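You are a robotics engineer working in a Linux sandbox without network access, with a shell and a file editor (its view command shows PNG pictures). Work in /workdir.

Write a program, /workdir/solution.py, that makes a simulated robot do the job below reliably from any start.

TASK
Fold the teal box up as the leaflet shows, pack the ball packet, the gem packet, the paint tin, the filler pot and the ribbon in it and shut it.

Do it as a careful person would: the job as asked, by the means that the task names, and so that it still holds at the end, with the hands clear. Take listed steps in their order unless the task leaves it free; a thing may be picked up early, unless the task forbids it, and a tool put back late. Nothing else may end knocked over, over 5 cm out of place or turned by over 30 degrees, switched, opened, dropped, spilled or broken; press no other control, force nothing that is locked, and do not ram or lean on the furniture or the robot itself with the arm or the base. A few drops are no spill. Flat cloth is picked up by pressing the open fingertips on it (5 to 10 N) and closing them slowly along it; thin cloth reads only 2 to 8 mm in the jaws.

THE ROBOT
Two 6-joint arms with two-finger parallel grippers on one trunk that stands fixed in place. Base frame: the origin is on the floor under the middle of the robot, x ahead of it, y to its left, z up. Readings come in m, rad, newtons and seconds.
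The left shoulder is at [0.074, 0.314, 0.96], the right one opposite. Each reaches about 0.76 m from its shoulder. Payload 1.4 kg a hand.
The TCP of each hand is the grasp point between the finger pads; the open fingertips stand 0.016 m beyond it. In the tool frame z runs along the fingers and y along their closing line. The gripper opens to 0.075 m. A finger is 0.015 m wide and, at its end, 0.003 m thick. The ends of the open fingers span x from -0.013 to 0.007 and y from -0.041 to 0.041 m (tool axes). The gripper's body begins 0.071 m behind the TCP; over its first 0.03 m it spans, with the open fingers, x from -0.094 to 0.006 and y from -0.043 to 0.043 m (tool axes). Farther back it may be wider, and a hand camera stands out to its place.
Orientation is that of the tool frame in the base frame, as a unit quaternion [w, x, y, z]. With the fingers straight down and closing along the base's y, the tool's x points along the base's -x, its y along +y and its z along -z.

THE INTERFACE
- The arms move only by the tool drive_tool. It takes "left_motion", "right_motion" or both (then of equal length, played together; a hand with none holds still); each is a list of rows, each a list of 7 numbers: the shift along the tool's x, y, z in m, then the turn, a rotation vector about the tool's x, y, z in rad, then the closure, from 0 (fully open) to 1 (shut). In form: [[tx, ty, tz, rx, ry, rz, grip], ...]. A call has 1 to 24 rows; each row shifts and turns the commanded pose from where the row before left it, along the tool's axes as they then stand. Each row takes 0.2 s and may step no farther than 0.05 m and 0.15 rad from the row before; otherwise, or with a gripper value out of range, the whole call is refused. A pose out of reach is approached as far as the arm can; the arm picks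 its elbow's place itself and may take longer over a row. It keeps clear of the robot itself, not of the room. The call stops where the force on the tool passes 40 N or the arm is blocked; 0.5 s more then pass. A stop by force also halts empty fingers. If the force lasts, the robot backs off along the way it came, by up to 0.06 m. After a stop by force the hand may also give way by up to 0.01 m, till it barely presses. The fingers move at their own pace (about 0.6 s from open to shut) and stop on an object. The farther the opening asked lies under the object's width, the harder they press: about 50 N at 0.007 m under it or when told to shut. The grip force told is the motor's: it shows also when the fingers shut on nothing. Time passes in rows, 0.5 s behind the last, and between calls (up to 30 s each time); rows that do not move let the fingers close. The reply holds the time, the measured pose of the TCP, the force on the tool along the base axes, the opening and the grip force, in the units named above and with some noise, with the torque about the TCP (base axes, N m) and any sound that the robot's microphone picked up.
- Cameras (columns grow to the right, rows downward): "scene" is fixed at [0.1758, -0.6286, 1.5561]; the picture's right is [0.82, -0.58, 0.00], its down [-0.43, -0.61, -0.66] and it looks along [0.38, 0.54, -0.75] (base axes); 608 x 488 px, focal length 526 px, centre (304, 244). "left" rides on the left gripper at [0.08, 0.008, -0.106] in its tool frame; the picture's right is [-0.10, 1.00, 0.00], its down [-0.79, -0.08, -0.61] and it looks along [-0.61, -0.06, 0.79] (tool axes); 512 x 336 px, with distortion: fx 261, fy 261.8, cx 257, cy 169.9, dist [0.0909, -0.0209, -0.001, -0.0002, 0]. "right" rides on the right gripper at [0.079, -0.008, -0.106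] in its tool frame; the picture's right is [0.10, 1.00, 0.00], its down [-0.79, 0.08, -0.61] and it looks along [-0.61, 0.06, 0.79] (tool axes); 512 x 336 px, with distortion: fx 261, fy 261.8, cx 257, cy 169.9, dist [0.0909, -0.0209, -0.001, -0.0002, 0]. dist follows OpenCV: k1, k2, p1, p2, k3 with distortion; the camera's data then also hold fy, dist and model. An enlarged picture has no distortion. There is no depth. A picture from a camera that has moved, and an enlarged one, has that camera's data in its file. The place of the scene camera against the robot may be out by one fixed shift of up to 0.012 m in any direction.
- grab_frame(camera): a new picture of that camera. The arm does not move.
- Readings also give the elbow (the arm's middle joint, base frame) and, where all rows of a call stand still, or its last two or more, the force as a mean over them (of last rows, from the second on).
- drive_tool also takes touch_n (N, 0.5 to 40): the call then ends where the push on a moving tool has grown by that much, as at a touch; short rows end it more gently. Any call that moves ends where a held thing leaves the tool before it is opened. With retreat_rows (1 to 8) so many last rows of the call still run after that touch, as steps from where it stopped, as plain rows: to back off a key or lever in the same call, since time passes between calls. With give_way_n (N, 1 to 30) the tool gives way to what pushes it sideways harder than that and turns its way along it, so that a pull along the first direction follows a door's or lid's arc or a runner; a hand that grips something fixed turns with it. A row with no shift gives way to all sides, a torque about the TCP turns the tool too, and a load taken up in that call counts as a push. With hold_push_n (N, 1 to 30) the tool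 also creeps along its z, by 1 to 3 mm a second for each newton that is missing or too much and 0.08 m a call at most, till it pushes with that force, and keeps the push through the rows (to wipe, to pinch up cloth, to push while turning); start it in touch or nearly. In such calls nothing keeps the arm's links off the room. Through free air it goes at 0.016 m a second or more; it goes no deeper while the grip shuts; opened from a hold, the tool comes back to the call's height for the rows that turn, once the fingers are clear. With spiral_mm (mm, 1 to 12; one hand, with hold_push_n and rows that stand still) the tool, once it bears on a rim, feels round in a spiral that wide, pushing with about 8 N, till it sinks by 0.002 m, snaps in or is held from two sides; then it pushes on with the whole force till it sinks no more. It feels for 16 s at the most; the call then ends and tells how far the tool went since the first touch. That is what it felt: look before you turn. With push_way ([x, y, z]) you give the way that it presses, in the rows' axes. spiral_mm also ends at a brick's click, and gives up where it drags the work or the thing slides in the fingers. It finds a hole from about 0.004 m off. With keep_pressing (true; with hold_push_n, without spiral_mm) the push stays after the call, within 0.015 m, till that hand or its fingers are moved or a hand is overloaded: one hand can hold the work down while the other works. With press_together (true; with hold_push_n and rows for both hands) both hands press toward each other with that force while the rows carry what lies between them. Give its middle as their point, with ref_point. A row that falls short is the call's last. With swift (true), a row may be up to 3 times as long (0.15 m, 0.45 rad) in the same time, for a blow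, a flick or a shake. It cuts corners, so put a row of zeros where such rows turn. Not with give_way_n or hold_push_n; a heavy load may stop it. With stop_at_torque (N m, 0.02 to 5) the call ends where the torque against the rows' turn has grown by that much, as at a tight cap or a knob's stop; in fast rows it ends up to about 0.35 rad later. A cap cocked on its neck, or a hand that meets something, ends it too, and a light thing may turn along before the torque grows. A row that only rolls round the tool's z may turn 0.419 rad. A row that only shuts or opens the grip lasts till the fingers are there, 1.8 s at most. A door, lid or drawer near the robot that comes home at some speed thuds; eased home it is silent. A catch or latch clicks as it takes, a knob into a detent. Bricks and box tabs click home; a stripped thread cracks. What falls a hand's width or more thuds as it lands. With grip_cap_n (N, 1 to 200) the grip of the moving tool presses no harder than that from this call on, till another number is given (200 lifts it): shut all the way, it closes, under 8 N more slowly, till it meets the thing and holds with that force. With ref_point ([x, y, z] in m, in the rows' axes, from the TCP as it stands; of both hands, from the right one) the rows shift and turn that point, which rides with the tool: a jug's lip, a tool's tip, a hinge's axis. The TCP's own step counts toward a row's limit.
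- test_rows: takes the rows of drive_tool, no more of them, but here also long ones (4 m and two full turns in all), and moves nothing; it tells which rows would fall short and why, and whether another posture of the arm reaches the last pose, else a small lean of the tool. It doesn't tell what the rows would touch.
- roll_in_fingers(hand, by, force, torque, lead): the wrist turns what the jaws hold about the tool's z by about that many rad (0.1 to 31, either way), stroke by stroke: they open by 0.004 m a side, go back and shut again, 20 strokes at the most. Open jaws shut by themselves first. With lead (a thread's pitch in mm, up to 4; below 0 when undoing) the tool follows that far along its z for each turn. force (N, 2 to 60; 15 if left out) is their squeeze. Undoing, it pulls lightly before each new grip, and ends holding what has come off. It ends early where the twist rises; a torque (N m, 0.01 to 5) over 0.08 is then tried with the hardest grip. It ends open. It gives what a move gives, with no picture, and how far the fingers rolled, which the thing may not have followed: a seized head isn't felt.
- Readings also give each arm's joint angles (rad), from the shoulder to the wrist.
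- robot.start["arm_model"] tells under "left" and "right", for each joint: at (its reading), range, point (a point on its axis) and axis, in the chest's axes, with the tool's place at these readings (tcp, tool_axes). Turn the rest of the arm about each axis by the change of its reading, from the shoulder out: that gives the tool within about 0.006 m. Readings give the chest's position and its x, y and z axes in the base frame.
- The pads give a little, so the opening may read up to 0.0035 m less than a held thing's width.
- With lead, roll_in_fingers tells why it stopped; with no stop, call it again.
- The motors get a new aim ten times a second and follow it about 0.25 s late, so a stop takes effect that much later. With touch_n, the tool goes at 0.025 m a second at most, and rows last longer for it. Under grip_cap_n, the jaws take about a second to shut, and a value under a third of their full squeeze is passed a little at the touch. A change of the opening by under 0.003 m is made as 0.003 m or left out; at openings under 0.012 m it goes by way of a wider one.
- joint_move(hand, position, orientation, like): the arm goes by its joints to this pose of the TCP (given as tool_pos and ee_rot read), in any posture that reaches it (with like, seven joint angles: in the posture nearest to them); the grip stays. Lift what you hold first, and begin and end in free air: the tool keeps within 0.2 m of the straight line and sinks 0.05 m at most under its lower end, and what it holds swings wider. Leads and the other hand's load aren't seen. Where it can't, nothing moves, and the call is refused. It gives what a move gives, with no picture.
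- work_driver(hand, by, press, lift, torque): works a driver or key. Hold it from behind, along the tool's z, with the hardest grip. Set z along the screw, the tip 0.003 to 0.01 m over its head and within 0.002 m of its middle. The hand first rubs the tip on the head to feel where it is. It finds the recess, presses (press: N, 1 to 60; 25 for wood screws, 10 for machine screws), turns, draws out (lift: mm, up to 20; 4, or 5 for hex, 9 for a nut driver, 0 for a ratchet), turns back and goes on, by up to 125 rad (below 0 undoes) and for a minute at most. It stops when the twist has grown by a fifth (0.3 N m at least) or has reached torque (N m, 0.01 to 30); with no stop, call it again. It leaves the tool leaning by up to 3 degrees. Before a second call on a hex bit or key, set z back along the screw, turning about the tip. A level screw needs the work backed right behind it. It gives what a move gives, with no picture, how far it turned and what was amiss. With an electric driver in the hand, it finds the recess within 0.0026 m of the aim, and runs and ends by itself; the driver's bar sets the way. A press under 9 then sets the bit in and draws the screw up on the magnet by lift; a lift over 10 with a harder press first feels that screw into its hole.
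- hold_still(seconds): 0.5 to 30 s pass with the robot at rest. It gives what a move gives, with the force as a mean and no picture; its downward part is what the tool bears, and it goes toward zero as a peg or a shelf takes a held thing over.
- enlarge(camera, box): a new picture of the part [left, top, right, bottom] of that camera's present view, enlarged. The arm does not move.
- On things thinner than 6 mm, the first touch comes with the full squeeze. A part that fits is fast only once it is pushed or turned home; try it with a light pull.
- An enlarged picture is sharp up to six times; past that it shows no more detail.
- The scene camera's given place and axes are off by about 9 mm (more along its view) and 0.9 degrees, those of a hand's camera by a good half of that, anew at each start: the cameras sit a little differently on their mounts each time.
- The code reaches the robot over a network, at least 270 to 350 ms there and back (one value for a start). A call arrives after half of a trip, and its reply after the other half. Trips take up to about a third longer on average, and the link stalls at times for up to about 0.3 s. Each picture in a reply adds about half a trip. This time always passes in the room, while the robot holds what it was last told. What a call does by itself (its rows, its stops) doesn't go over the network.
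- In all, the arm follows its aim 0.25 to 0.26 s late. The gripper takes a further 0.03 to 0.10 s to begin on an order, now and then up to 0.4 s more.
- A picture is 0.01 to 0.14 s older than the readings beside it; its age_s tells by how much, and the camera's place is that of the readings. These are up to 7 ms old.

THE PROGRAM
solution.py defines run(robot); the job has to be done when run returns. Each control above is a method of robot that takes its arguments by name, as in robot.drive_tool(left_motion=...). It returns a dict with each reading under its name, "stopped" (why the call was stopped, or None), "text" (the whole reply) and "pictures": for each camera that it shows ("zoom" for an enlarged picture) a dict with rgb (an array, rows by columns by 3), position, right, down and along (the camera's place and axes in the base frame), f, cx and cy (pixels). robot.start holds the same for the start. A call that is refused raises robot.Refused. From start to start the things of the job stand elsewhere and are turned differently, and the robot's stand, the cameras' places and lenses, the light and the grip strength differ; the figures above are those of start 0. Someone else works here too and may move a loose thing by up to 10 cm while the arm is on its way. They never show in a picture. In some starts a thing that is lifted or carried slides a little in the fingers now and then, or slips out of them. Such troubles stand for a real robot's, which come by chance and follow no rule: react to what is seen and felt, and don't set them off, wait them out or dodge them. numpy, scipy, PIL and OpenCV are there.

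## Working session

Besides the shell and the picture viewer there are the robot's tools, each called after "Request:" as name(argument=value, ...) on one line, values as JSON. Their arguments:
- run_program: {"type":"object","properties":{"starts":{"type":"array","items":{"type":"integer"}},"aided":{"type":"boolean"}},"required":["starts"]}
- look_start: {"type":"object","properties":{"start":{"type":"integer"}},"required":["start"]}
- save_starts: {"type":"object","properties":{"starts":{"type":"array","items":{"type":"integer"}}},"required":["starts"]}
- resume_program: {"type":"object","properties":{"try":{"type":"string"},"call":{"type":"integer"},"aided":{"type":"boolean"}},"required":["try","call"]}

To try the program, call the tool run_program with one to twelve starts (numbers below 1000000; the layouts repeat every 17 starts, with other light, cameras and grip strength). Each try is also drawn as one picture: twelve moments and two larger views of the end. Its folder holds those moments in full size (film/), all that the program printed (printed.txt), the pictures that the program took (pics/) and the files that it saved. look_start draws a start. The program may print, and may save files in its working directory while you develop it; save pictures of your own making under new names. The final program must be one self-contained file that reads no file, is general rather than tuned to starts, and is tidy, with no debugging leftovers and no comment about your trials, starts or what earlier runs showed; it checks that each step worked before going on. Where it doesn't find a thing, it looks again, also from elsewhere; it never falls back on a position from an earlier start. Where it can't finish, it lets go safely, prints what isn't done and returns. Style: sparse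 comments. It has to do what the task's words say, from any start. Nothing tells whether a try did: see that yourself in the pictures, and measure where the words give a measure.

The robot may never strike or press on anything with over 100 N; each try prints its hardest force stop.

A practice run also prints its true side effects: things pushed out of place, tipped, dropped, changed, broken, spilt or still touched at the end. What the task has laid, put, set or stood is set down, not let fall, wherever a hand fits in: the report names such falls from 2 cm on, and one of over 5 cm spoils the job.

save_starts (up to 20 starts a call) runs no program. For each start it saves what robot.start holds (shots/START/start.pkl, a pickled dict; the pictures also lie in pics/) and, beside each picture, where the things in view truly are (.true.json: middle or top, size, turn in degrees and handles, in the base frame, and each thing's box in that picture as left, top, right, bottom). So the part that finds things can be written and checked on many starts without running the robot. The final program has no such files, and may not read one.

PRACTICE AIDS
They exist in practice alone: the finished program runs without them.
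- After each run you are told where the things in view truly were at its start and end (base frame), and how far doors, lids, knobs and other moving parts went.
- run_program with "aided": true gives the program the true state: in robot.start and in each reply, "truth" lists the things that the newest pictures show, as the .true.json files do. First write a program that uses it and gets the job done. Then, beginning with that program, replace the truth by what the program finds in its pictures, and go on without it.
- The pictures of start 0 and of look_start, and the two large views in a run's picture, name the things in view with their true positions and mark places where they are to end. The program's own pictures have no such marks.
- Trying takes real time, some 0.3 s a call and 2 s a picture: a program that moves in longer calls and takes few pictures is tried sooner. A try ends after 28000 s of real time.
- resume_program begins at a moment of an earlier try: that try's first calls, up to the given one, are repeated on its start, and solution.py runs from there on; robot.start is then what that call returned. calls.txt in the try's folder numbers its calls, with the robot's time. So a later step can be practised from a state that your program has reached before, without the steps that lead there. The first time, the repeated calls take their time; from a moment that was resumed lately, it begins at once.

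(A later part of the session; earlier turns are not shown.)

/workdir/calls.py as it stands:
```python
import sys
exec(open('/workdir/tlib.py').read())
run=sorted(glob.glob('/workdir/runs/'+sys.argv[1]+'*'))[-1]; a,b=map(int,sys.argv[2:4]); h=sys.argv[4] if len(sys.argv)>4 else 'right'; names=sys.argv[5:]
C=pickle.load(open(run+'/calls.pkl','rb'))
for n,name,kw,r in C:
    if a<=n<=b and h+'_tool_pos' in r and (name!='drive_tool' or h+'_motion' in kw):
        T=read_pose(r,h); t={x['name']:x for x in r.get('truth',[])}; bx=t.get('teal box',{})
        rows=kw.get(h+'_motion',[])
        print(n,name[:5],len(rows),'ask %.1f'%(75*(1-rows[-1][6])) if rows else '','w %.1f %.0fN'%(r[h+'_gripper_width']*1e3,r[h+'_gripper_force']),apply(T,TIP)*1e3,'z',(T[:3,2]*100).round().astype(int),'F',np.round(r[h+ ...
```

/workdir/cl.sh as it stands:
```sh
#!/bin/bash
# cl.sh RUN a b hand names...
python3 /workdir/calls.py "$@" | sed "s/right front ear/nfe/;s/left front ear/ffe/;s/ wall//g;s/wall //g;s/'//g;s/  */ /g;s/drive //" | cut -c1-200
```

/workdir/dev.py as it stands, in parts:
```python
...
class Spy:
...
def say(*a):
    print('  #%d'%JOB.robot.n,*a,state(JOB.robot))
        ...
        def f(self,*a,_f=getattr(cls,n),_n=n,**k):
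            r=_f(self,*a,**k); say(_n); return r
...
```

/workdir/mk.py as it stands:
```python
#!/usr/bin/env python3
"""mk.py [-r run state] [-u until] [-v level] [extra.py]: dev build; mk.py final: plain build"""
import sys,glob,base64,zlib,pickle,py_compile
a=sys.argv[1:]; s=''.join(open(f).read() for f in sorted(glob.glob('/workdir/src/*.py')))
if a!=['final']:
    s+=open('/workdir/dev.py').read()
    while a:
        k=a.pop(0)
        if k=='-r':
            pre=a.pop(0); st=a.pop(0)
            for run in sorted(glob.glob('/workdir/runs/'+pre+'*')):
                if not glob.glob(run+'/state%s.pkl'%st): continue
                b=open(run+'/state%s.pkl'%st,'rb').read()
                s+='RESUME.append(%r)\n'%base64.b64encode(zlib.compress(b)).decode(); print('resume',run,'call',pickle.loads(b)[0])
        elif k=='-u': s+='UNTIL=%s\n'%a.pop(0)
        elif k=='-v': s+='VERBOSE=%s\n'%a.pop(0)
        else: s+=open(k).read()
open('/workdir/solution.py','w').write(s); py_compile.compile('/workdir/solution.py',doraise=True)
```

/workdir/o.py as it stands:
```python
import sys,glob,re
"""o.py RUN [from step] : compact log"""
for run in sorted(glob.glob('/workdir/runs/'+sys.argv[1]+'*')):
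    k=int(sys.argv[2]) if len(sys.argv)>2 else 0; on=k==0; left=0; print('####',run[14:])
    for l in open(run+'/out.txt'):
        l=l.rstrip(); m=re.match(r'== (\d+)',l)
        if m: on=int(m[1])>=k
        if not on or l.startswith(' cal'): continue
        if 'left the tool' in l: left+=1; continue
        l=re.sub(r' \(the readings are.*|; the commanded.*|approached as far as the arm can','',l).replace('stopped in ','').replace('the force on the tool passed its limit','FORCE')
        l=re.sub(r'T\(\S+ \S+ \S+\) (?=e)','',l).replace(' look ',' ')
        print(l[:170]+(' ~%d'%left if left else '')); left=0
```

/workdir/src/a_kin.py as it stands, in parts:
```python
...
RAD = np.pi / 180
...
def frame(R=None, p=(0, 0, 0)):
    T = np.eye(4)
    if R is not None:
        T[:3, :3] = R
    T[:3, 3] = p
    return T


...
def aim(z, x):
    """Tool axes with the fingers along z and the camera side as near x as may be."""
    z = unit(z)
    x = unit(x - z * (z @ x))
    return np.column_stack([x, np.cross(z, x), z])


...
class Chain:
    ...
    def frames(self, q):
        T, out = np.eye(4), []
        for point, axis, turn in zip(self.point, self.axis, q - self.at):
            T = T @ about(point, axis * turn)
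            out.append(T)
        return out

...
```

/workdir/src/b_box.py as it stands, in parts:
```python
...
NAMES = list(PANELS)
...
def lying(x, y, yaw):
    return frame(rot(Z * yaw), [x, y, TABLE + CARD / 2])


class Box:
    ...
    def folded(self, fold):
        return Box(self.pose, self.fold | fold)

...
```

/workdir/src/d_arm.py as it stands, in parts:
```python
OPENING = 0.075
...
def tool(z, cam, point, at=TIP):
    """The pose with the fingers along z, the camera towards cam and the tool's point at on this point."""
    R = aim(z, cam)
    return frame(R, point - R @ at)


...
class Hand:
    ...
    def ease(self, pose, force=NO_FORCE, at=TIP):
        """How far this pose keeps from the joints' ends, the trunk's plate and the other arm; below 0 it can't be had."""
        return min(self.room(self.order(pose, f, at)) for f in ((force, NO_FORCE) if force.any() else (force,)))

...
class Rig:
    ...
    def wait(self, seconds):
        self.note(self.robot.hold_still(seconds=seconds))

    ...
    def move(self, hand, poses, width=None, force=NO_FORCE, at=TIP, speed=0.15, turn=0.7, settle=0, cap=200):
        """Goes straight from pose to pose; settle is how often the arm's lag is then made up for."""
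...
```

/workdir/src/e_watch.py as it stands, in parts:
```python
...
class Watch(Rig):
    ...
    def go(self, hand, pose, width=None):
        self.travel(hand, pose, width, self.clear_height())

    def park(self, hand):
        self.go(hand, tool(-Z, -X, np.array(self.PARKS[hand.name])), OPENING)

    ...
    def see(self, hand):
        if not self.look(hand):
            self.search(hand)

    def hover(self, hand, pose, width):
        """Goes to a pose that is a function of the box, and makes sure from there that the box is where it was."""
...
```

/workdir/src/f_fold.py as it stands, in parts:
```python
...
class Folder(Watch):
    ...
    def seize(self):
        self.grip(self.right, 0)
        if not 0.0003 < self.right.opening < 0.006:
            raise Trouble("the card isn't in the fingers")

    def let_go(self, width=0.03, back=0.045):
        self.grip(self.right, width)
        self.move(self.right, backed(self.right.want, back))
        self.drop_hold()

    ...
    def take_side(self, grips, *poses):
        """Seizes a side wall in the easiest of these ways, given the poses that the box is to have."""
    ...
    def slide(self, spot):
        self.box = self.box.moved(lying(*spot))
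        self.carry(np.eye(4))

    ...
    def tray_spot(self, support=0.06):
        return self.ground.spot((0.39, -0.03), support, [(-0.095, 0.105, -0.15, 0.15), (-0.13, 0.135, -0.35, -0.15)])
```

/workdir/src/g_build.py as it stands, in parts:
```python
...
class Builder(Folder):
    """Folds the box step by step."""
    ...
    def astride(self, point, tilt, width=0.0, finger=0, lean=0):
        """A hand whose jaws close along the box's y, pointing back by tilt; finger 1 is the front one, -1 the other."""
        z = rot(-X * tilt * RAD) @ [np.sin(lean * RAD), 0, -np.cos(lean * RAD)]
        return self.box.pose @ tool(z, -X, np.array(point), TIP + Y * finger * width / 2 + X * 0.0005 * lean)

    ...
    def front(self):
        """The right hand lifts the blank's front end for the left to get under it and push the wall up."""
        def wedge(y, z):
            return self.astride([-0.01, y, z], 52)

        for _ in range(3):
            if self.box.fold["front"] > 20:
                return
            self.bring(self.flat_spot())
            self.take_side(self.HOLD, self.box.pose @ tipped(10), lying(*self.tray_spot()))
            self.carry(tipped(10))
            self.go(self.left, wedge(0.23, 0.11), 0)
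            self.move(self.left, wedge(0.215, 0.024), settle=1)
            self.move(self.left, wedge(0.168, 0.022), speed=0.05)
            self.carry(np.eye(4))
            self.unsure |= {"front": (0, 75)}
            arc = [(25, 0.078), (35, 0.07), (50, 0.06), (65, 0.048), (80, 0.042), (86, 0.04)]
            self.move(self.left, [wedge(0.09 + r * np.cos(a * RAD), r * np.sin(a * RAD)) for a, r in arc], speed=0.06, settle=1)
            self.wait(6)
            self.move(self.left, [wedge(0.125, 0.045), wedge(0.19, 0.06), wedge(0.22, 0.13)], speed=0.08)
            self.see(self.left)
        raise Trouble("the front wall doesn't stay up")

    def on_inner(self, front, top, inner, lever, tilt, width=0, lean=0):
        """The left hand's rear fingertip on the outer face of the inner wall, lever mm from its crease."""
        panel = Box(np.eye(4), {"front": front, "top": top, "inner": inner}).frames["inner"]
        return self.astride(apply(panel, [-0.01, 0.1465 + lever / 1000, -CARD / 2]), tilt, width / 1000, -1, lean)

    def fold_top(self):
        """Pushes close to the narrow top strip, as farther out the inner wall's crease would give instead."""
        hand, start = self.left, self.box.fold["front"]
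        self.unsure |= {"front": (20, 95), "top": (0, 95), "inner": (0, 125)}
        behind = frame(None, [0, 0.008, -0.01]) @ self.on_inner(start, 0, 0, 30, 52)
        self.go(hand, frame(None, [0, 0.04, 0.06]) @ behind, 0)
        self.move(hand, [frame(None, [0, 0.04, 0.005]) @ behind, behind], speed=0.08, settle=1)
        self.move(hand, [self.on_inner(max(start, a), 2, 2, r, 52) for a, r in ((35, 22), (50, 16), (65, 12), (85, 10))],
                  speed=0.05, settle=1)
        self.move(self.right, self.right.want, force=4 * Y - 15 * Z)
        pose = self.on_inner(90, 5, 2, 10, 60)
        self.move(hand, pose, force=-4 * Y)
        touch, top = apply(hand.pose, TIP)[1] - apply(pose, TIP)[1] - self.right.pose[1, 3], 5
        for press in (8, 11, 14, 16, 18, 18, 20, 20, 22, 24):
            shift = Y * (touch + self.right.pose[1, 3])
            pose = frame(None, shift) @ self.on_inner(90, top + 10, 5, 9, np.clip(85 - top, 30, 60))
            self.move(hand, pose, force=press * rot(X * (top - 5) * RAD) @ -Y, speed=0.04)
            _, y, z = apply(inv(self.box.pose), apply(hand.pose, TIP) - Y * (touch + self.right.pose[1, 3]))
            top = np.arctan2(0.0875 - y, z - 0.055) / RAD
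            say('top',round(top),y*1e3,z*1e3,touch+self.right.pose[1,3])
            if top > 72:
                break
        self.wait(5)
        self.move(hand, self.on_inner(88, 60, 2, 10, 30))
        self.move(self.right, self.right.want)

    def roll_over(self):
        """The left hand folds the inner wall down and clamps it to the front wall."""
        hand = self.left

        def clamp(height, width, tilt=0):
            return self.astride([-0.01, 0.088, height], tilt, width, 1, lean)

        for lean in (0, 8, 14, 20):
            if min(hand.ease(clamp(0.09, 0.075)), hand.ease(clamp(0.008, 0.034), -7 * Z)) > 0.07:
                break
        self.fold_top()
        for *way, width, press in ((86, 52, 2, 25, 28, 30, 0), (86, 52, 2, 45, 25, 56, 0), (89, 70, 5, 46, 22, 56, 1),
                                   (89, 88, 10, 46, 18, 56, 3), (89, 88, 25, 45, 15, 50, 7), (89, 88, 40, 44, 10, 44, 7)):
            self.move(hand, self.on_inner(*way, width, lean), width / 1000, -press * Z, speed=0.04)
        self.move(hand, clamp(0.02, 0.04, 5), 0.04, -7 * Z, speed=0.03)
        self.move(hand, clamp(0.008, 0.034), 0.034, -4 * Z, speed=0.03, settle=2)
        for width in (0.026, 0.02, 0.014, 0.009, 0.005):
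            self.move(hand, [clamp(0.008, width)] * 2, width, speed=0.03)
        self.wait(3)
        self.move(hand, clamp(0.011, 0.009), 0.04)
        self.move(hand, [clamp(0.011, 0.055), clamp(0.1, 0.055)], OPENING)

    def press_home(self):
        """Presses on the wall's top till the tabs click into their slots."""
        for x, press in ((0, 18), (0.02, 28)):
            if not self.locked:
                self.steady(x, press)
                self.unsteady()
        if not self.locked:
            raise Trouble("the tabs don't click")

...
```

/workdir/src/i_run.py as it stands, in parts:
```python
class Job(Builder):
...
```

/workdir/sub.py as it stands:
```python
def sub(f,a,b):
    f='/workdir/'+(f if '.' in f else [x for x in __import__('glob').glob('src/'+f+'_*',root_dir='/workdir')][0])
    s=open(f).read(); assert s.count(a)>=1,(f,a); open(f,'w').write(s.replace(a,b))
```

```bash
cd /workdir && cp -r src old/src_ctx7 && python3 - <<'E'
exec(open('sub.py').read())
s=open('src/g_build.py').read()
a=s.index('    def fold_top(self)'); b=s.index('    def roll_over(self)')
s=s[:a]+s[b:]
s=s.replace('''            self.wait(6)
            self.move(self.left, [wedge(0.125, 0.045)''','''            self.move(self.right, self.right.want, force=3 * Y)
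            self.move(self.left, self.left.want, force=-3 * Y)
            self.wait(6)
            self.move(self.right, self.right.want)
            self.move(self.left, [wedge(0.125, 0.045)''')
s=s.replace('''    def on_inner(self''','''    def top(self):
        """Takes the inner wall and the narrow top strip by their faces, so that only the strip's own crease can give."""
        hand = self.right

        def pose(front, top):
            grip = tool([np.sin(lean * RAD), -np.cos(lean * RAD), 0], -X, np.array([0.0004 * lean - 0.014, 0.1412, 0]))
            return self.box.folded({"front": front, "top": top}).frames["top"] @ grip

        def entry(distance):
            front = self.box.fold["front"]
            return pose(front, slope - front) @ frame(None, [0, side * overhang() / 2, -distance])

        def overhang():
            return 0.06 * np.sin((slope - self.box.fold["front"] - self.box.fold["top"]) * RAD)

        side = np.sign(aim(-Z, -X)[1, 1])
        self.park(self.left)
        if self.held:
            self.let_go()
        for lean, slope in sorted(itertools.product((0, 10, 20, 30), (60, 70, 80, 90)), key=sum):
            if min(hand.ease(entry(0.08)), hand.ease(entry(0))) > 0.07:
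                break
        self.hover(hand, lambda: entry(0.075), OPENING)
        front = self.box.fold["front"]
        self.unsure = {"front": (0, 75), "top": (0, 90)}
        self.move(hand, entry(0), abs(overhang()) + 0.024, settle=2)
        say('entry', lean, slope)
        self.move(hand, pose(front, slope - front), 0.008, speed=0.015, settle=1)
        say('near shut')
        self.seize()
        say('seized')
        shares = np.linspace(0, 1, 10)
        self.move(hand, [pose(front + s * (25 - front), (1 - s) * (slope - front) + s * 112) for s in shares], force=-5 * Z, speed=0.08)
        self.wait(7)
        say('held')
        self.move(hand, [pose(25 + 10 * s, 112 - 50 * s) for s in shares], speed=0.08)
        say('back')
        self.let_go(0.04, 0.085)
        self.see(hand)

    def on_inner(self''')
s=s.replace('''        self.fold_top()
        for *way, width, press in ((86, 52, 2, 25, 28, 30, 0), (86, 52, 2, 45, 25, 56, 0), (89, 70, 5, 46, 22, 56, 1),
''','''        front, top = self.box.fold["front"], self.box.fold["top"]
        behind = frame(None, 0.015 * Y) @ self.on_inner(front, top, 0, 38, 40, 40, lean)
        self.go(hand, frame(None, [0, 0.03, 0.05]) @ behind, 0.04)
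        self.move(hand, behind, settle=1)
        self.unsure |= {"front": (20, 95), "top": (0, 95), "inner": (0, 125)}
        for *way, width, press in ((max(front, 60), top, 0, 42, 35, 50, 0), (86, 62, 2, 44, 25, 56, 0), (89, 75, 5, 46, 22, 56, 1),
''')
open('src/g_build.py','w').write(s)
E
cat > /tmp/h1.py <<'E'
def HOOK(J):
    if J.held is not None and not isinstance(J.held,tuple): J.held=('near',J.held); J.box=J.box.folded({'near':89})
def _tray(self):
    if self.held is None:
        self.take_side(self.HOLD, lying(*self.tray_spot()))
    def wedge(y, z): return self.astride([-0.01, y, z], 52)
    self.go(self.left, wedge(0.23, 0.11), 0)
    self.move(self.left, wedge(0.215, 0.024), settle=1)
    self.move(self.left, wedge(0.168, 0.022), speed=0.05)
    self.unsure |= {"front": (0, 75)}
    arc = [(25, 0.078), (35, 0.07), (50, 0.06), (65, 0.048), (80, 0.042), (86, 0.04)]
    self.move(self.left, [wedge(0.09 + r * np.cos(a * RAD), r * np.sin(a * RAD)) for a, r in arc], speed=0.06, settle=1)
    say('arc')
    self.move(self.right, self.right.want, force=3 * Y)
    self.move(self.left, self.left.want, force=-3 * Y)
    self.wait(6); say('pushed')
    self.move(self.right, self.right.want)
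    self.move(self.left, [wedge(0.125, 0.045), wedge(0.19, 0.06), wedge(0.22, 0.13)], speed=0.08)
    self.see(self.left)
    self.top()
    self.take_side(self.HOLD, lying(*self.tray_spot()))
    self.slide(self.tray_spot())
    self.roll_over(); self.press_home()
Builder.tray=_tray
Job.attempt=lambda s,n,f:(f(),True)[1]
E
./mk.py -r 058 5 -u 6 /tmp/h1.py; cat src/c_see.py
```

```text
resume /workdir/runs/058_start12 call 286
resume /workdir/runs/058_start3 call 352
resume /workdir/runs/058_start5 call 262


class View:
    """A picture freed of its lens's distortion; read is where the camera was read to be, pose where it is."""

    def __init__(self, picture):
        u, _, vt = np.linalg.svd(np.column_stack([picture["right"], picture["down"], picture["along"]]))
        self.read = self.pose = frame(u @ vt, picture["position"])
        self.f = np.array([picture["f"], picture.get("fy", picture["f"])])
        self.centre = np.array([picture["cx"], picture["cy"]]) - 0.5
        K = np.array([[self.f[0], 0, self.centre[0]], [0, self.f[1], self.centre[1]], [0, 0, 1]])
        rgb = np.asarray(picture["rgb"], np.float32)
        self.size = np.array(rgb.shape[1::-1])
        maps = cv2.initUndistortRectifyMap(K, np.array(picture.get("dist", np.zeros(5)), float), None, K,
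                                           rgb.shape[1::-1], cv2.CV_32FC1)
        self.valid = cv2.erode(cv2.remap(np.ones(rgb.shape[:2], np.float32), *maps, cv2.INTER_NEAREST),
                               np.ones((5, 5)), borderValue=0)
        self.rgb = cv2.GaussianBlur(cv2.remap(rgb, *maps, cv2.INTER_CUBIC).clip(0, 255), (0, 0), 0.6)
        self.teal = tealness(self.rgb)

    @property
    def eye(self):
        return self.pose[:3, 3]

    def project(self, points):
        c = apply(inv(self.pose), points)
        return np.where(c[..., 2:] > 0.02, c[..., :2] / np.maximum(c[..., 2:], 0.02) * self.f + self.centre, -1e3)

    def rays(self, uv):
        n = (uv - self.centre) / self.f
        return np.concatenate([n, np.ones_like(n[..., :1])], -1) @ self.pose[:3, :3].T

    def holds(self, uv):
        return sample(self.valid, uv) > 0.99

    def gradient(self, points, normal):
        """How a shift of each point moves its picture along the normal (px per m)."""
        c = apply(inv(self.pose), points)
        n = normal * self.f
        return np.c_[n, -(n * c[:, :2]).sum(1) / c[:, 2]] / c[:, 2:] @ self.pose[:3, :3].T


def sample(image, uv):
    if uv.size == 0:
        return np.zeros(uv.shape[:-1] + image.shape[2:], np.float32)
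    grid = uv.astype(np.float32).reshape(len(uv), -1, 2)
    return cv2.remap(image, grid, None, cv2.INTER_LINEAR).reshape(uv.shape[:-1] + image.shape[2:])


def tealness(rgb):
    """About 0.3 or more on the card, near 0 on grey, below 0 on wood."""
    r, g, b = np.moveaxis(rgb, -1, 0)
    return (np.minimum(g, b + 0.25 * g) - r) / (g + 12)


class Rim:
    """The points of the card's edges where a view should pass from teal to something else."""

    def __init__(self, box, view, panels=NAMES, width=1.0):
        chosen = np.isin(RIM_PANEL, [NAMES.index(n) for n in panels])
        panel = RIM_PANEL[chosen]
        F = np.array(list(box.frames.values()))[panel]
        at = np.einsum("nij,nj->ni", F[:, :3, :3], RIM_AT[chosen]) + F[:, :3, 3]
        uv = view.project(at)
        along = view.project(at + 0.001 * np.einsum("nij,nj->ni", F[:, :3, :3], RIM_WAY[chosen])) - uv
        length = np.linalg.norm(along, axis=1)
        keep = view.holds(uv) & (length > 0.1)
        panel, at, uv = panel[keep], at[keep], uv[keep]
        normal = along[keep, ::-1] * [1, -1] / length[keep, None]
        steps = np.array([-2.5 * width, -0.3, 0.3, 1.8 * width])
        steps = np.r_[steps, -steps[[3, 0]]]
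        depth, teal = box.hit(view.eye, view.rays(uv + normal * steps[:, None, None]).reshape(-1, 3))
        depth, teal = depth.reshape(6, -1), teal.reshape(6, -1)
        bare = depth[1:3].min(0) > (at - view.eye) @ view.pose[:3, 2] - 0.005
        falls = teal[0] & teal[1] & ~teal[2] & ~teal[3]
        rises = teal[5] & teal[2] & ~teal[1] & ~teal[4]
        keep = bare & (falls | rises)
        self.panel, self.at, self.uv = panel[keep], at[keep], uv[keep]
        self.normal = (normal * np.where(falls, 1, -1)[:, None])[keep]

    def score(self, view):
        inner, outer = (sample(view.teal, self.uv + k * self.normal) for k in (-2.5, 1.3))
        return np.where(np.abs(inner) < 0.1, -0.02, np.clip(inner.clip(None, 0.45) - outer, 0, 0.3) - 0.12).sum()

    def offsets(self, view, reach):
        """How far along its normal each point's nearest edge lies; nan where there is none."""
        steps = np.arange(-reach - 3, reach + 3.1, 0.5)
        uv = self.uv[:, None] + self.normal[:, None] * steps[:, None]
        rgb = sample(view.rgb, uv)
        green, teal = rgb[..., 1] - rgb[..., 0], tealness(rgb)
        drop = green[:, 3:-7] - green[:, 7:-3]
        before, peak, after = drop[:, :-2], drop[:, 1:-1], drop[:, 2:]
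        inner, outer = teal[:, 2:-10], np.minimum(teal[:, 9:-3], teal[:, 11:-1])
        good = (peak >= before) & (peak > after) & (peak > 3) & (inner > 0.16) & (outer < 0.65 * inner - 0.02)
        good &= view.holds(uv[:, 6:-6])
        place = steps[6:-6] + 0.25 * (before - after) / np.minimum(before - 2 * peak + after, -1e-3)
        place = np.where(good, place, np.inf)
        best = place[np.arange(len(place)), np.abs(place).argmin(1)]
        return np.where(np.isfinite(best), best, np.nan)


LYING = np.array([0.03, 0.03, 0.002, 0.008, 0.008, 0.2])
LOOSE = np.array([0.05, 0.05, 0.05, 0.2, 0.2, 0.2])


class Fit:
    """The box fitted to the edges in a view; slack tells how many degrees each crease may be off."""

    def __init__(self, box, view, slack=None, play=LYING, reaches=(12, 8, 5, 3, 2, 2), panels=NAMES):
        spread = np.r_[play, [(slack or {}).get(n, 1.0) * RAD for n in CREASES]]
        total = np.zeros(len(spread))
        self.box, self.count, self.share = box, 0, 0.0
        for reach in reaches:
            rim = Rim(box, view, panels)
            off = rim.offsets(view, reach)
            found = np.isfinite(off)
            if found.sum() < 20:
                return
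            at, g, off = rim.at[found], view.gradient(rim.at[found], rim.normal[found]), off[found]
            hinges = [(apply(box.frames[n], PANELS[n][1]), box.frames[n][:3, :3] @ PANELS[n][2]) for n in CREASES]
            swing = np.column_stack([np.cross(at - point, g) @ axis for point, axis in hinges])
            J = np.c_[g, np.cross(at - box.pose[:3, 3], g), swing * SWINGS[rim.panel[found]]]
            scale, step = max(0.5, reach / 4), np.zeros(len(spread))
            for _ in range(5):
                weight = 0.3 / scale ** 2 / (1 + ((off - J @ step) / scale) ** 2) ** 2
                info = J.T @ (J * weight[:, None]) + np.diag(spread ** -2)
                step = np.linalg.solve(info, J.T @ (weight * off) - total / spread ** 2)
            total += step
            pose = frame(rot(step[3:6]) @ box.pose[:3, :3], box.pose[:3, 3] + step[:3])
            box = Box(pose, {n: box.fold[n] + turn / RAD for n, turn in zip(CREASES, step[6:])})
        met = np.zeros(len(found), bool)
        met[found] = np.abs(off - J @ step) < 1.2
        shown = met | (np.abs(sample(view.teal, rim.uv - 2.5 * rim.normal)) > 0.1)
        self.box, self.count, self.share = box, met.sum(), met.sum() / shown.sum()
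        self.covariance = np.linalg.inv(info)
        self.doubt = np.sqrt(np.diag(self.covariance))
        self.panel, self.met = rim.panel[shown], met[shown]

    @property
    def good(self):
        return self.count > 60 and self.share > 0.6 and self.doubt[:2].max() < 0.003

    def shows(self, crease):
        """Whether the edges of this panel are where the fit has them."""
        met = self.met[self.panel == NAMES.index(crease)]
        return met.sum() >= 6 and met.mean() > 0.5 and self.doubt[6 + CREASES.index(crease)] < 3 * RAD


def swung(box, view, unsure):
    """The box with each of these creases at the angle in its range that suits the view best."""
    for crease, (low, high) in unsure.items():
        later = set(list(unsure)[list(unsure).index(crease) + 1:])
        panels = [n for n in NAMES if crease in lineage(n) and not later & set(lineage(n))]
        boxes = [box.folded({crease: angle}) for angle in np.arange(low, high + 1, 1.5)]
        box = max(boxes, key=lambda b: Rim(b, view, panels).score(view))
    return box


def guesses(box, view, span, turn, count=5):
    """Poses on the table near the box's own at which its outline suits the view."""
    step = max(0.006, span / 14)
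    zoom = view.f[0] / np.linalg.norm(view.eye - box.pose[:3, 3])
    rim = Rim(box, view, width=5 * zoom / 500)
    if len(rim.at) < 20:
        return []
    pick = np.linspace(0, len(rim.at) - 1, 120).astype(int)
    at, across = rim.at[pick], view.rays(rim.normal[pick] + view.centre) - view.pose[:3, 2]
    across *= 0.8 * step / np.linalg.norm(across, axis=1)[:, None]
    teal = cv2.GaussianBlur((view.teal.clip(0.05, 0.3) - 0.05) * view.valid, (0, 0), 0.5 * step * zoom)
    shifts = np.array([(x, y, 0) for x in np.arange(-span, span + 1e-6, step) for y in np.arange(-span, span + 1e-6, step)])
    scored = []
    for yaw in np.arange(-turn, turn + 1e-6, step / 0.2):
        T = about(box.pose[:3, 3], Z * yaw)
        inner, outer = (view.project(apply(T, at + k * across) + shifts[:, None]) for k in (-1, 1))
        score = ((sample(teal, inner) - sample(teal, outer)) * view.holds(outer)).sum(1)
        scored += [(score[i], frame(None, shifts[i]) @ T @ box.pose) for i in np.argsort(-score)[:3]]
    poses = []
    for _, pose in sorted(scored, key=lambda s: -s[0]):
        if all(gap(pose, p)[0] > 2.5 * step or gap(pose, p)[1] > 12 * step for p in poses):
            poses.append(pose)
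    return poses[:count]


def find_box(box, view, unsure=None, play=LYING, span=0.13, turn=0.6, reaches=(12, 8, 5, 3, 2, 2)):
    """Fits the box near where it was, else farther off; unsure gives the range of creases that have moved."""
    unsure = unsure or {}
    settled = [n for n in NAMES if not set(lineage(n)) & set(unsure)]
    slack = {n: 2 for n in CREASES if abs(box.fold[n]) > 5} | dict.fromkeys(unsure, 8)

    def attempt(pose):
        fit = Fit(box.moved(pose), view, slack, play, reaches, settled)
        if not unsure:
            return fit
        found = swung(fit.box if fit.count > 30 else box.moved(pose), view, unsure)
        return Fit(found.moved(lying(*found.spot)), view, slack, play, (6, 4, 3, 2, 2))

    fits = [attempt(box.pose)]
    for reach, swing in ((0.03, 0.15), (span, turn)):
        if fits[0].good and fits[0].share > 0.7:
            break
        fits += [attempt(pose) for pose in guesses(box, view, reach, swing, 3)]
        fits.sort(key=lambda f: -f.count * f.share)
    return fits[0]
```

Request:
resume_program(try="058_start12", call=286, aided=true)

```text
start 12: the program ran to its end; ended at 844 s after 99 calls; force stops 0; side effects: kit box right side is still touched; picture: runs/066_start12/film.png
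truly, at the start (base frame, m): teal box middle [0.503, -0.131, 0.741], turned 169.0 degrees; ball packet middle [0.491, 0.269, 0.758], turned 65.0 degrees; teal box inside top [0.503, -0.133, 0.743], turned 169.0 degrees; gem packet middle [0.58, 0.272, 0.757], turned 65.0 degrees; paint tin middle [0.623, 0.165, 0.758], turned 65.0 degrees; filler pot middle [0.656, 0.237, 0.758], turned 65.0 degrees; ribbon middle [0.547, 0.199, 0.757], turned 65.0 degrees; teal box right front ear middle [0.417, -0.001, 0.741], turned to -0.0 degrees (shut 90.0, open 0.0); teal box right side middle [0.397, -0.111, 0.741], turned to -0.0 degrees (shut 90.0, open 0.0); teal box right back ear middle [0.376, -0.222, 0.741], turned to 0.0 degrees (shut 90.0, open 0.0); teal box front wall middle [0.524, -0.02, 0.741], turned to -0.0 degrees (shut 90.0, open 0.0); teal box wall top middle [0.529, 0.01, 0.741], turned to -0.0 degrees (shut 90.0, open 0.0); teal box inner wall middle [0.535, 0.039, 0.741], turned to -0.0 degrees (shut 90.0, open 0.0); teal box back wall middle [0.482, -0.243, 0.741], turned to -0.0 degrees (shut 90.0, open 0.0); teal box right lid wing middle [0.366, -0.334, 0.741], turned to 0.0 degrees (shut 90.0, open 0.0); teal box left front ear middle [0.63, -0.04, 0.741], turned to -0.0 degrees (shut 90.0, open 0.0)
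truly, at the end (base frame, m): teal box middle [0.417, -0.027, 0.742], turned 179.0 degrees; teal box inside top [0.417, -0.029, 0.744], turned 179.0 degrees; gem packet middle [0.58, 0.272, 0.757], turned 65.0 degrees; paint tin middle [0.623, 0.165, 0.758], turned 65.0 degrees; filler pot middle [0.656, 0.237, 0.758], turned 65.0 degrees; ribbon middle [0.547, 0.199, 0.757], turned 65.0 degrees; teal box wall top middle [0.419, 0.092, 0.786], turned to 52.3 degrees (shut 90.0, open 0.0); teal box inner wall middle [0.419, 0.067, 0.799], turned to 55.0 degrees (shut 90.0, open 0.0); teal box right side middle [0.335, -0.026, 0.769], turned to 87.6 degrees (shut 90.0, open 0.0); teal box right back ear middle [0.363, -0.11, 0.771], turned to 87.2 degrees (shut 90.0, open 0.0); teal box front wall middle [0.419, 0.077, 0.762], turned to 51.4 degrees (shut 90.0, open 0.0); teal box right front ear middle [0.365, 0.06, 0.769], turned to 85.4 degrees (shut 90.0, open 0.0); teal box left front ear middle [0.476, 0.061, 0.773], turned to 80.9 degrees (shut 90.0, open 0.0); teal box back wall middle [0.416, -0.14, 0.743], turned to -0.9 degrees (shut 90.0, open 0.0); teal box left back ear middle [0.473, -0.112, 0.774], turned to 86.8 degrees (shut 90.0, open 0.0); teal box left side middle [0.503, -0.028, 0.769], turned to 80.1 degrees (shut 90.0, open 0.0)
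truly, parts that move: teal box right front ear turns from 90 (shut) to 0 (open) degrees: -0 at the start, -0 to 93.2 on the way, 85.4 at the end; teal box right side turns from 90 (shut) to 0 (open) degrees: -0 at the start, -0 to 90.3 on the way, 87.6 at the end; teal box right back ear turns from 90 (shut) to 0 (open) degrees: 0 at the start, 0 to 87.8 on the way, 87.2 at the end; teal box front wall turns from 90 (shut) to 0 (open) degrees: -0 at the start, -0 to 90.6 on the way, 51.4 at the end; teal box wall top turns from 90 (shut) to 0 (open) degrees: -0 at the start, -0 to 90.2 on the way, 52.3 at the end; teal box inner wall turns from 90 (shut) to 0 (open) degrees: -0 at the start, -0 to 110.8 on the way, 55 at the end; teal box back wall turns from 90 (shut) to 0 (open) degrees: -0 at the start, -1.1 to 0.2 on the way, -0.9 at the end; teal box right lid wing turns from 90 (shut) to 0 (open) degrees: 0 at the start, 0 to 0.1 on the way, 0.1 at the end
```

```bash
cd /workdir && python3 o.py 066; ./cl.sh 066 295 320 right "front wall" "wall top" "inner wall" "right front ear" "left front ear"; ./cl.sh 066 320 400 left "front wall" "wall top" "inner wall" "right front ear" "left front ear"
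```

```text
#### 066_start12
== 5 the inner wall #286 t=637
  #293 arc T(0.412 -0.170 -1) front 62 near 90 nfe 88 nbe 88 ffe 82 fbe 87
  #296 pushed T(0.412 -0.169 -1 tilt1) front 80 near 90 nfe 89 nbe 88 ffe 87 fbe 87
 #299 l n155 0.89 e(-0 -6 -0.7 z0.3) front 45/44
 #306 r n114 0.90 UNSHOWN e(-3 -2 -0.4 z1.5) near 95/81
 #309 r n329 0.90 e(-2 -6 -0.8 z-0.3) near 81/81
  #315 entry 0 90 T(0.411 -0.168 0) front 44 near 81 nfe 81 nbe 88 far 78 ffe 81 fbe 87
  #317 near shut T(0.412 -0.158 0) front 55 top 11 inner 17 near 80 nfe 81 nbe 87 far 78 ffe 80 fbe 87
  #318 seized T(0.412 -0.157 0) front 55 top 25 inner 13 near 80 nfe 81 nbe 87 far 78 ffe 80 fbe 87
  #320 held T(0.412 -0.163 -1) front 38 top 89 inner 13 near 80 nfe 80 nbe 87 far 78 ffe 80 fbe 87
  #321 back T(0.412 -0.166 0) front 36 top 57 inner 6 near 80 nfe 80 nbe 87 far 78 ffe 80 fbe 87
 #324 r n106 0.88 UNSHOWN e(-2 -4 -0.8 z1.0) front 36/36 top 56/51 inner 1/6
 #326 r n275 0.92 UNSHOWN e(-2 -4 -0.9 z-0.1) front 34/36 top 59/51 inner 1/6
 #328 r n147 0.91 UNSHOWN e(-3 -5 -1.2 z0.3) front 35/36 top 57/51 inner 1/6
 #330 r n338 0.89 e(-2 -6 -0.8 z-0.4) front 35/36 top 57/51 inner 1/6
  #363 roll_over T(0.418 -0.022 0 tilt1) front 52 top 48 inner 61 near 87 nfe 85 nbe 87 ffe 81 fbe 87 ~2
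Traceback (most recent call last):
  File "solution.py", line 1465, in run
    print('==',i,steps[i][0],'#%d t=%.0f'%(spy.n,spy.t)); ok=JOB.attempt(*steps[i])
                                                             ~~~~~~~~~~~^^^^^^^^^^^
  File "solution.py", line 1502, in <lambda>
    Job.attempt=lambda s,n,f:(f(),True)[1]
                              ~^^
  File "solution.py", line 1500, in _tray
    self.roll_over(); self.press_home()
                      ~~~~~~~~~~~~~~~^^
  File "solution.py", line 1450, in f
    r=_f(self,*a,**k); say(_n); return r
  File "solution.py", line 1283, in press_home
    raise Trouble("the tabs don't click")
<run_path>.Trouble: the tabs don't click
296 hold_ 0 w 2.2 60N [ 329.4 -194.6 768.5] z [ 0 51 -86] F [ 0 -4 0] [0.412, -0.169, 0.743] 1 {top: 2.2, front: 80.2, inner: 1.4, nfe: 89.1, ffe: 87.0}
297 1 ask 0.0 w 2.2 60N [ 329.3 -196.2 767.9] z [ 0 51 -86] F [ 0 -1 1] [0.412, -0.17, 0.743] 1 {top: 2.2, front: 80.2, inner: 1.4, nfe: 89.1, ffe: 87.0}
302 1 ask 30.0 w 30.0 0N [ 329. -195.4 768. ] z [ 0 51 -86] F [1 0 0] [0.411, -0.168, 0.742] {nfe: 80.6, front: 43.8, top: 2.1}
303 2 ask 30.0 w 30.0 0N [ 324.6 -216.2 804.1] z [ -2 50 -86] F [-3 1 -1] [0.411, -0.168, 0.742] {nfe: 80.6, front: 43.8}
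304 24 ask 75.0 w 75.1 0N [ 377.9 -142.6 876.4] z [ -7 27 -96] F [-3 -1 -1] [0.411, -0.168, 0.742] {nfe: 80.6, top: 2.1, inner: 1.3, front: 43.8, ffe: 80.9}
305 19 ask 75.0 w 75.1 0N [398.2 -23. 860.1] z [ -1 2 -100] F [0 0 0] [0.411, -0.168, 0.742] {inner: 1.3, top: 2.1, front: 43.8, nfe: 80.6, ffe: 80.9}
307 24 ask 0.0 w 0.0 46N [ 288.5 -165.7 902. ] z [ 12 1 -99] F [2 2 1] [0.411, -0.168, 0.742] {nfe: 80.6, inner: 1.3, top: 2.1, front: 43.8, ffe: 80.9}
308 1 ask 0.0 w 0.0 45N [ 288.4 -165.7 901.9] z [ 12 1 -99] F [2 0 0] [0.411, -0.168, 0.742] {nfe: 80.6, top: 2.1, inner: 1.3, front: 43.8, ffe: 80.9}
310 24 ask 75.0 w 75.1 0N [397.4 -23.4 857.5] z [ -1 2 -100] F [-4 -2 -2] [0.411, -0.168, 0.742] {inner: 1.3, top: 2.1, front: 43.8, nfe: 80.6, ffe: 80.9}
311 1 ask 75.0 w 75.1 0N [397.5 -23.2 857.6] z [ -1 2 -100] F [-2 -2 0] [0.411, -0.168, 0.742] {inner: 1.3, top: 2.1, front: 43.8, nfe: 80.6, ffe: 80.9}
313 3 ask 65.6 w 65.9 0N [396.6 -19.1 786.2] z [ -1 1 -100] F [-4 -4 0] [0.411, -0.168, 0.742] {inner: 1.3, top: 2.1, front: 43.8, nfe: 80.6, ffe: 80.9}
314 1 ask 65.6 w 65.9 0N [393.8 -20.2 781.9] z [ -1 1 -100] F [6 3 0] [0.411, -0.168, 0.742] {inner: 1.3, top: 2.1, front: 43.8, nfe: 80.6, ffe: 80.9}
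315 1 ask 65.6 w 65.9 0N [392.2 -20.8 781.6] z [ -2 1 -100] F [-6 -4 1] [0.411, -0.168, 0.742] {inner: 1.3, top: 2.1, front: 43.8, nfe: 80.6, ffe: 80.9}
316 7 ask 8.0 w 8.9 2N [394.2 -37.9 786.6] z [ -1 2 -100] F [-6 -3 2] [0.412, -0.159, 0.741] {top: 12.0, inner: 18.2, front: 52.8, nfe: 80.4, ffe: 80.3}
317 1 ask 8.0 w 8.9 1N [394.5 -38.8 786.5] z [ -1 2 -100] F [0 1 3] [0.412, -0.158, 0.741] {top: 11.4, inner: 16.8, front: 55.1, nfe: 80.8, ffe: 80.2}
318 1 ask 0.0 w 2.7 60N [394.3 -39.1 786.7] z [ -2 2 -100] F [-2 0 4] [0.412, -0.157, 0.741] {top: 25.3, inner: 13.2, front: 54.6, nfe: 80.7, ffe: 80.2}
319 11 ask 0.0 w 3.0 60N [396.3 -34.8 776.6] z [ -2 74 -67] F [ 0 -2 12] [0.412, -0.163, 0.742] {top: 83.0, inner: 17.6, front: 40.2, nfe: 80.5, ffe: 80.1}
320 hold_ 0 w 2.7 60N [396.5 -34.1 775.1] z [ -2 75 -67] F [-1 -2 10] [0.412, -0.163, 0.742] {top: 88.7, inner: 13.1, front: 38.4, nfe: 80.5, ffe: 80.1}
320 hold_ 0 w 74.8 0N [288.5 490.4 956.3] z [ 3 0 -100] F [0 0 0] [0.412, -0.163, 0.742] {top: 88.7, inner: 13.1, front: 38.4, nfe: 80.5, ffe: 80.1}
341 21 ask 40.0 w 39.7 0N [395.8 168.1 855.7] z [ 3 -65 -76] F [0 1 0] [0.407, -0.023, 0.742] {inner: 6.3, top: 50.7, nfe: 84.7, front: 35.9, ffe: 80.1}
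342 2 ask 40.0 w 39.7 0N [397.2 136.4 807.2] z [ 3 -66 -75] F [ 4 0 -1] [0.407, -0.023, 0.742] {inner: 6.3, top: 50.7, front: 35.9, nfe: 84.7, ffe: 80.1}
343 1 ask 40.0 w 39.7 0N [394.6 134.5 803.5] z [ 2 -66 -75] F [ 3 1 -1] [0.407, -0.023, 0.742] {inner: 6.3, top: 50.7, front: 35.9, nfe: 84.7, ffe: 80.1}
344 7 ask 50.0 w 49.7 0N [392.8 89.9 811.1] z [ 2 -59 -81] F [-1 2 -1] [0.407, -0.023, 0.742] {inner: 9.7, top: 54.8, front: 57.5, nfe: 87.2, ffe: 80.1}
345 6 ask 56.0 w 55.6 0N [395.3 48.1 809.7] z [ 2 -44 -90] F [-5 3 0] [0.407, -0.023, 0.742] {inner: 12.2, top: 64.1, front: 77.8, nfe: 88.7, ffe: 92.4}
346 3 ask 56.0 w 55.9 1N [395.3 35.1 801. ] z [ 3 -41 -91] F [1 0 3] [0.407, -0.023, 0.742] {inner: 14.4, top: 64.1, front: 88.2, nfe: 89.5, ffe: 109.3}
347 2 ask 56.0 w 55.9 1N [395.4 32.7 792.9] z [ 2 -35 -94] F [0 2 7] [0.407, -0.023, 0.742] {inner: 19.1, top: 66.4, front: 90.5, nfe: 90.1, ffe: 115.1}
348 2 ask 50.0 w 50.0 0N [395.2 35.6 780.8] z [ 2 -30 -95] F [-4 5 10] [0.407, -0.024, 0.742] {top: 79.9, inner: 21.9, front: 90.5, nfe: 90.1, ffe: 111.8}
349 1 ask 44.0 w 44.8 6N [395.1 36.5 778.9] z [ 1 -23 -97] F [-3 4 13] [0.407, -0.024, 0.742] {top: 66.4, inner: 43.6, front: 90.5, nfe: 91.0, ffe: 109.3}
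350 1 ask 40.0 w 40.2 2N [395. 38.3 777.6] z [ 1 -14 -99] F [-4 3 13] [0.407, -0.024, 0.742] {top: 62.7, inner: 54.9, front: 90.6, nfe: 93.2, ffe: 105.5}
351 3 ask 34.0 w 34.8 4N [387.2 42. 742.8] z [ -1 -3 -100] F [-4 2 2] [0.407, -0.023, 0.742] {inner: 63.2, front: 88.2, nfe: 89.5, top: 87.5, ffe: 89.5}
352 1 ask 34.0 w 34.8 4N [389.8 44.1 743.5] z [ 0 -2 -100] F [-4 2 1] [0.408, -0.022, 0.742] {inner: 63.1, front: 88.2, nfe: 89.5, top: 87.5, ffe: 89.5}
353 1 ask 34.0 w 34.8 5N [391.5 43.9 744.2] z [ 0 -2 -100] F [-3 2 0] [0.409, -0.023, 0.743] 1 {inner: 63.3, front: 88.2, nfe: 89.5, top: 87.3, ffe: 89.5}
354 3 ask 26.0 w 25.4 3N [392.2 47.1 745.1] z [ 1 -1 -100] F [0 0 0] [0.411, -0.024, 0.743] 1 {inner: 72.3, front: 88.9, nfe: 89.5, top: 90.2, ffe: 89.5}
355 1 ask 26.0 w 25.4 3N [395.8 48.4 747.2] z [ 2 -1 -100] F [ 0 -1 -3] [0.412, -0.023, 0.744] 1 {inner: 72.3, front: 88.9, nfe: 89.5, top: 90.2, ffe: 89.5}
356 2 ask 20.0 w 20.5 7N [398.5 51. 748.8] z [ 3 -1 -100] F [ 1 -1 -1] [0.415, -0.022, 0.746] 2 {inner: 88.0, front: 88.9, nfe: 89.5, top: 79.7, ffe: 89.5}
357 2 ask 14.0 w 13.2 5N [398.2 53.1 748.7] z [ 2 -1 -100] F [0 0 0] [0.416, -0.023, 0.746] 2 {front: 89.6, inner: 105.6, nfe: 89.6, top: 69.8, ffe: 89.6}
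358 1 ask 14.0 w 13.2 5N [398.3 52.6 749. ] z [ 3 -1 -100] F [-3 2 -1] [0.416, -0.023, 0.746] 2 {front: 89.6, inner: 105.7, nfe: 89.6, top: 69.8, ffe: 89.6}
359 2 ask 9.0 w 9.5 5N [399.9 55.3 749.4] z [ 3 -1 -100] F [ 1 -1 0] [0.416, -0.024, 0.746] 2 {front: 90.0, inner: 110.2, nfe: 89.6, top: 69.8, ffe: 89.6}
360 2 ask 5.0 w 8.6 35N [400.2 55.8 749.9] z [ 3 -1 -100] F [ 2 -2 0] [0.417, -0.023, 0.747] 2 {front: 90.0, inner: 110.8, nfe: 89.6, top: 69.2, ffe: 89.6}
361 hold_ 0 w 8.6 35N [400.1 56. 749.9] z [ 3 -1 -100] F [ 1 -1 0] [0.417, -0.023, 0.747] 2 {front: 90.0, inner: 110.8, nfe: 89.6, top: 69.2, ffe: 89.6}
362 1 ask 40.0 w 39.7 0N [401.7 53.5 753.5] z [ 4 -2 -100] F [ 0 0 -1] [0.418, -0.022, 0.745] 1 {front: 88.4, inner: 89.9, nfe: 89.4, top: 68.1, ffe: 89.5}
363 4 ask 75.0 w 74.8 0N [403.9 32. 844.6] z [ 6 -2 -100] F [-4 3 -2] [0.418, -0.022, 0.743] 1 {inner: 61.0, top: 48.3, nfe: 84.7, front: 51.7, ffe: 81.2}
364 joint 0 w 74.8 0N [403.7 32. 843.4] z [ 5 -2 -100] F [-5 3 0] [0.418, -0.022, 0.743] 1 {inner: 61.0, top: 48.3, nfe: 84.7, front: 51.6, ffe: 81.2}
365 24 ask 12.0 w 12.2 0N [408.5 75.4 859.3] z [ -1 -80 -59] F [ 4 -1 -1] [0.418, -0.022, 0.743] 1 {inner: 61.0, top: 48.3, front: 51.6, nfe: 84.7, ffe: 81.1}
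366 5 ask 12.0 w 12.2 0N [404.8 87.2 838.9] z [ 2 -87 -49] F [0 0 2] [0.418, -0.022, 0.743] 1 {inner: 61.0, top: 48.3, front: 51.5, nfe: 84.6, ffe: 81.1}
367 2 ask 12.0 w 11.9 0N [405.7 73.8 806.1] z [ 2 -88 -48] F [0 1 2] [0.418, -0.025, 0.743] 1 {inner: 61.0, top: 48.3, front: 51.5, nfe: 84.8, ffe: 81.1}
368 1 ask 12.0 w 11.9 0N [405.4 72.4 805. ] z [ 2 -88 -47] F [0 2 3] [0.418, -0.026, 0.743] 1 {inner: 61.0, top: 48.3, front: 51.6, nfe: 85.0, ffe: 81.2}
369 1 ask 12.0 w 11.9 0N [405. 71.8 804.8] z [ 2 -88 -47] F [-1 2 5] [0.418, -0.026, 0.743] 1 {inner: 61.0, top: 48.4, front: 51.7, nfe: 85.1, ffe: 81.4}
370 3 ask 12.0 w 11.9 0N [404.7 57.8 807.8] z [ 1 -89 -46] F [1 2 5] [0.418, -0.027, 0.743] 1 {top: 48.5, inner: 60.4, front: 65.8, nfe: 87.0, ffe: 101.5}
371 1 ask 12.0 w 11.9 0N [405. 57.8 807.2] z [ 1 -89 -46] F [-2 3 6] [0.418, -0.027, 0.743] 1 {top: 48.6, inner: 60.4, front: 65.9, nfe: 87.0, ffe: 101.7}
372 2 ask 12.0 w 11.6 0N [404.7 55. 806.2] z [ 0 -90 -43] F [-3 2 9] [0.418, -0.027, 0.743] 1 {top: 49.4, inner: 59.5, front: 69.2, nfe: 87.4, ffe: 106.6}
373 5 ask 12.0 w 10.5 0N [404.4 56.5 799.9] z [ 0 -89 -45] F [ 0 1 22] [0.418, -0.027, 0.743] 1 {top: 57.0, inner: 56.6, front: 68.0, nfe: 87.3, ffe: 106.8}
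374 5 ask 12.0 w 11.6 0N [404.7 54.5 805.1] z [ 0 -90 -43] F [1 2 5] [0.418, -0.027, 0.742] 1 {top: 57.1, inner: 56.6, front: 68.4, nfe: 87.9, ffe: 107.2}
375 2 ask 12.0 w 12.2 0N [398.7 83.7 813.9] z [ 0 -87 -50] F [-4 -1 1] [0.418, -0.027, 0.742] 1 {top: 51.8, inner: 57.2, front: 51.2, nfe: 85.3, ffe: 82.2}
376 3 ask 12.0 w 12.2 0N [424.3 86.2 839.4] z [ 2 -87 -49] F [0 1 1] [0.418, -0.027, 0.742] 1 {inner: 57.2, top: 51.7, front: 51.2, ffe: 82.2, nfe: 85.2}
377 2 ask 12.0 w 12.2 0N [426.2 74. 805. ] z [ 2 -88 -48] F [-1 0 1] [0.418, -0.026, 0.742] 1 {top: 51.7, inner: 57.2, front: 51.2, ffe: 82.2, nfe: 85.2}
378 1 ask 12.0 w 11.9 0N [426. 73.1 804.4] z [ 2 -88 -48] F [1 2 2] [0.418, -0.027, 0.742] 1 {top: 51.7, inner: 57.2, front: 51.5, ffe: 82.6, nfe: 85.2}
379 1 ask 12.0 w 11.9 0N [425.9 73. 804.1] z [ 2 -88 -48] F [-1 1 2] [0.418, -0.027, 0.742] 1 {top: 51.7, inner: 57.2, front: 51.5, ffe: 82.6, nfe: 85.2}
380 3 ask 12.0 w 11.9 0N [425.5 59.9 807.4] z [ 2 -89 -47] F [1 2 4] [0.418, -0.027, 0.742] 1 {top: 51.8, inner: 56.6, front: 64.9, ffe: 101.8, nfe: 87.0}
381 1 ask 12.0 w 11.9 0N [425.7 58.3 807.8] z [ 2 -89 -46] F [4 2 3] [0.418, -0.027, 0.742] 1 {top: 51.8, inner: 56.5, front: 66.8, ffe: 104.5, nfe: 87.2}
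382 2 ask 12.0 w 11.6 0N [424.9 55.2 806.8] z [ 1 -90 -43] F [-2 2 7] [0.418, -0.027, 0.742] 1 {top: 51.8, inner: 56.3, front: 70.5, ffe: 109.9, nfe: 87.6}
383 8 ask 12.0 w 10.5 0N [424.8 56.5 800. ] z [ 1 -89 -45] F [ 0 2 21] [0.418, -0.027, 0.742] 1 {top: 60.6, inner: 52.5, front: 69.2, ffe: 110.3, nfe: 87.5}
384 8 ask 12.0 w 11.6 0N [425.1 54.9 805.7] z [ 1 -90 -43] F [4 1 4] [0.417, -0.027, 0.742] 1 {top: 60.6, inner: 52.6, front: 69.3, ffe: 110.4, nfe: 87.8}
385 2 ask 12.0 w 12.2 0N [418. 81.7 815.3] z [ 0 -88 -48] F [-1 0 -2] [0.417, -0.027, 0.742] 1 {top: 52.3, inner: 55.0, front: 51.4, nfe: 85.4, ffe: 81.0}
```

```bash
cd /workdir && python3 - <<'E'
exec(open('sub.py').read())
sub('c','''met = self.met[self.panel == NAMES.index(crease)]''','''met = self.met[self.panel == NAMES.index("inner" if crease == "top" else crease)]''')
s=open('src/g_build.py').read()
a=s.index('        self.move(hand, clamp(0.008, 0.034), 0.034'); b=s.index('    def press_home(self)')
s=s[:a]+'''        self.move(hand, clamp(0.008, 0.034), 0.034, -4 * Z, speed=0.03, settle=1)
        self.move(hand, clamp(0.02, 0.034), speed=0.03, settle=1)
        for width in (0.026, 0.02, 0.014, 0.009, 0.005):
            self.move(hand, [clamp(0.02, width)] * 2, width, speed=0.03)
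        self.wait(3)
        for squeeze, press in ((10, 22), (15, 28), (20, 34)):
            if not self.locked:
                self.move(hand, clamp(0.02, 0.008), 0, -3 * Z, cap=squeeze)
                self.move(hand, [clamp(0.018, 0.008)] * 3, 0, -press * Z, cap=squeeze)
                say('dragged',squeeze,press)
        self.move(hand, clamp(0.02, 0.009), 0, cap=10)
        self.move(hand, clamp(0.02, 0.009), 0.04)
        self.move(hand, [clamp(0.02, 0.055), clamp(0.1, 0.055)], OPENING)

'''+s[b:]
s=s.replace('s * 112','s * 102').replace('112 - 50 * s','102 - 45 * s')
s=s.replace('sorted(itertools.product((0, 10, 20, 30), (60, 70, 80, 90)), key=sum)','sorted(itertools.product((0, 10, 20, 30), (60, 70, 80, 90)), key=lambda o: o[0] + 1.5 * o[1])')
open('src/g_build.py','w').write(s)
E
./mk.py -r 058 5 -u 6 /tmp/h1.py
```

```text
resume /workdir/runs/058_start12 call 286
resume /workdir/runs/058_start3 call 352
resume /workdir/runs/058_start5 call 262
```

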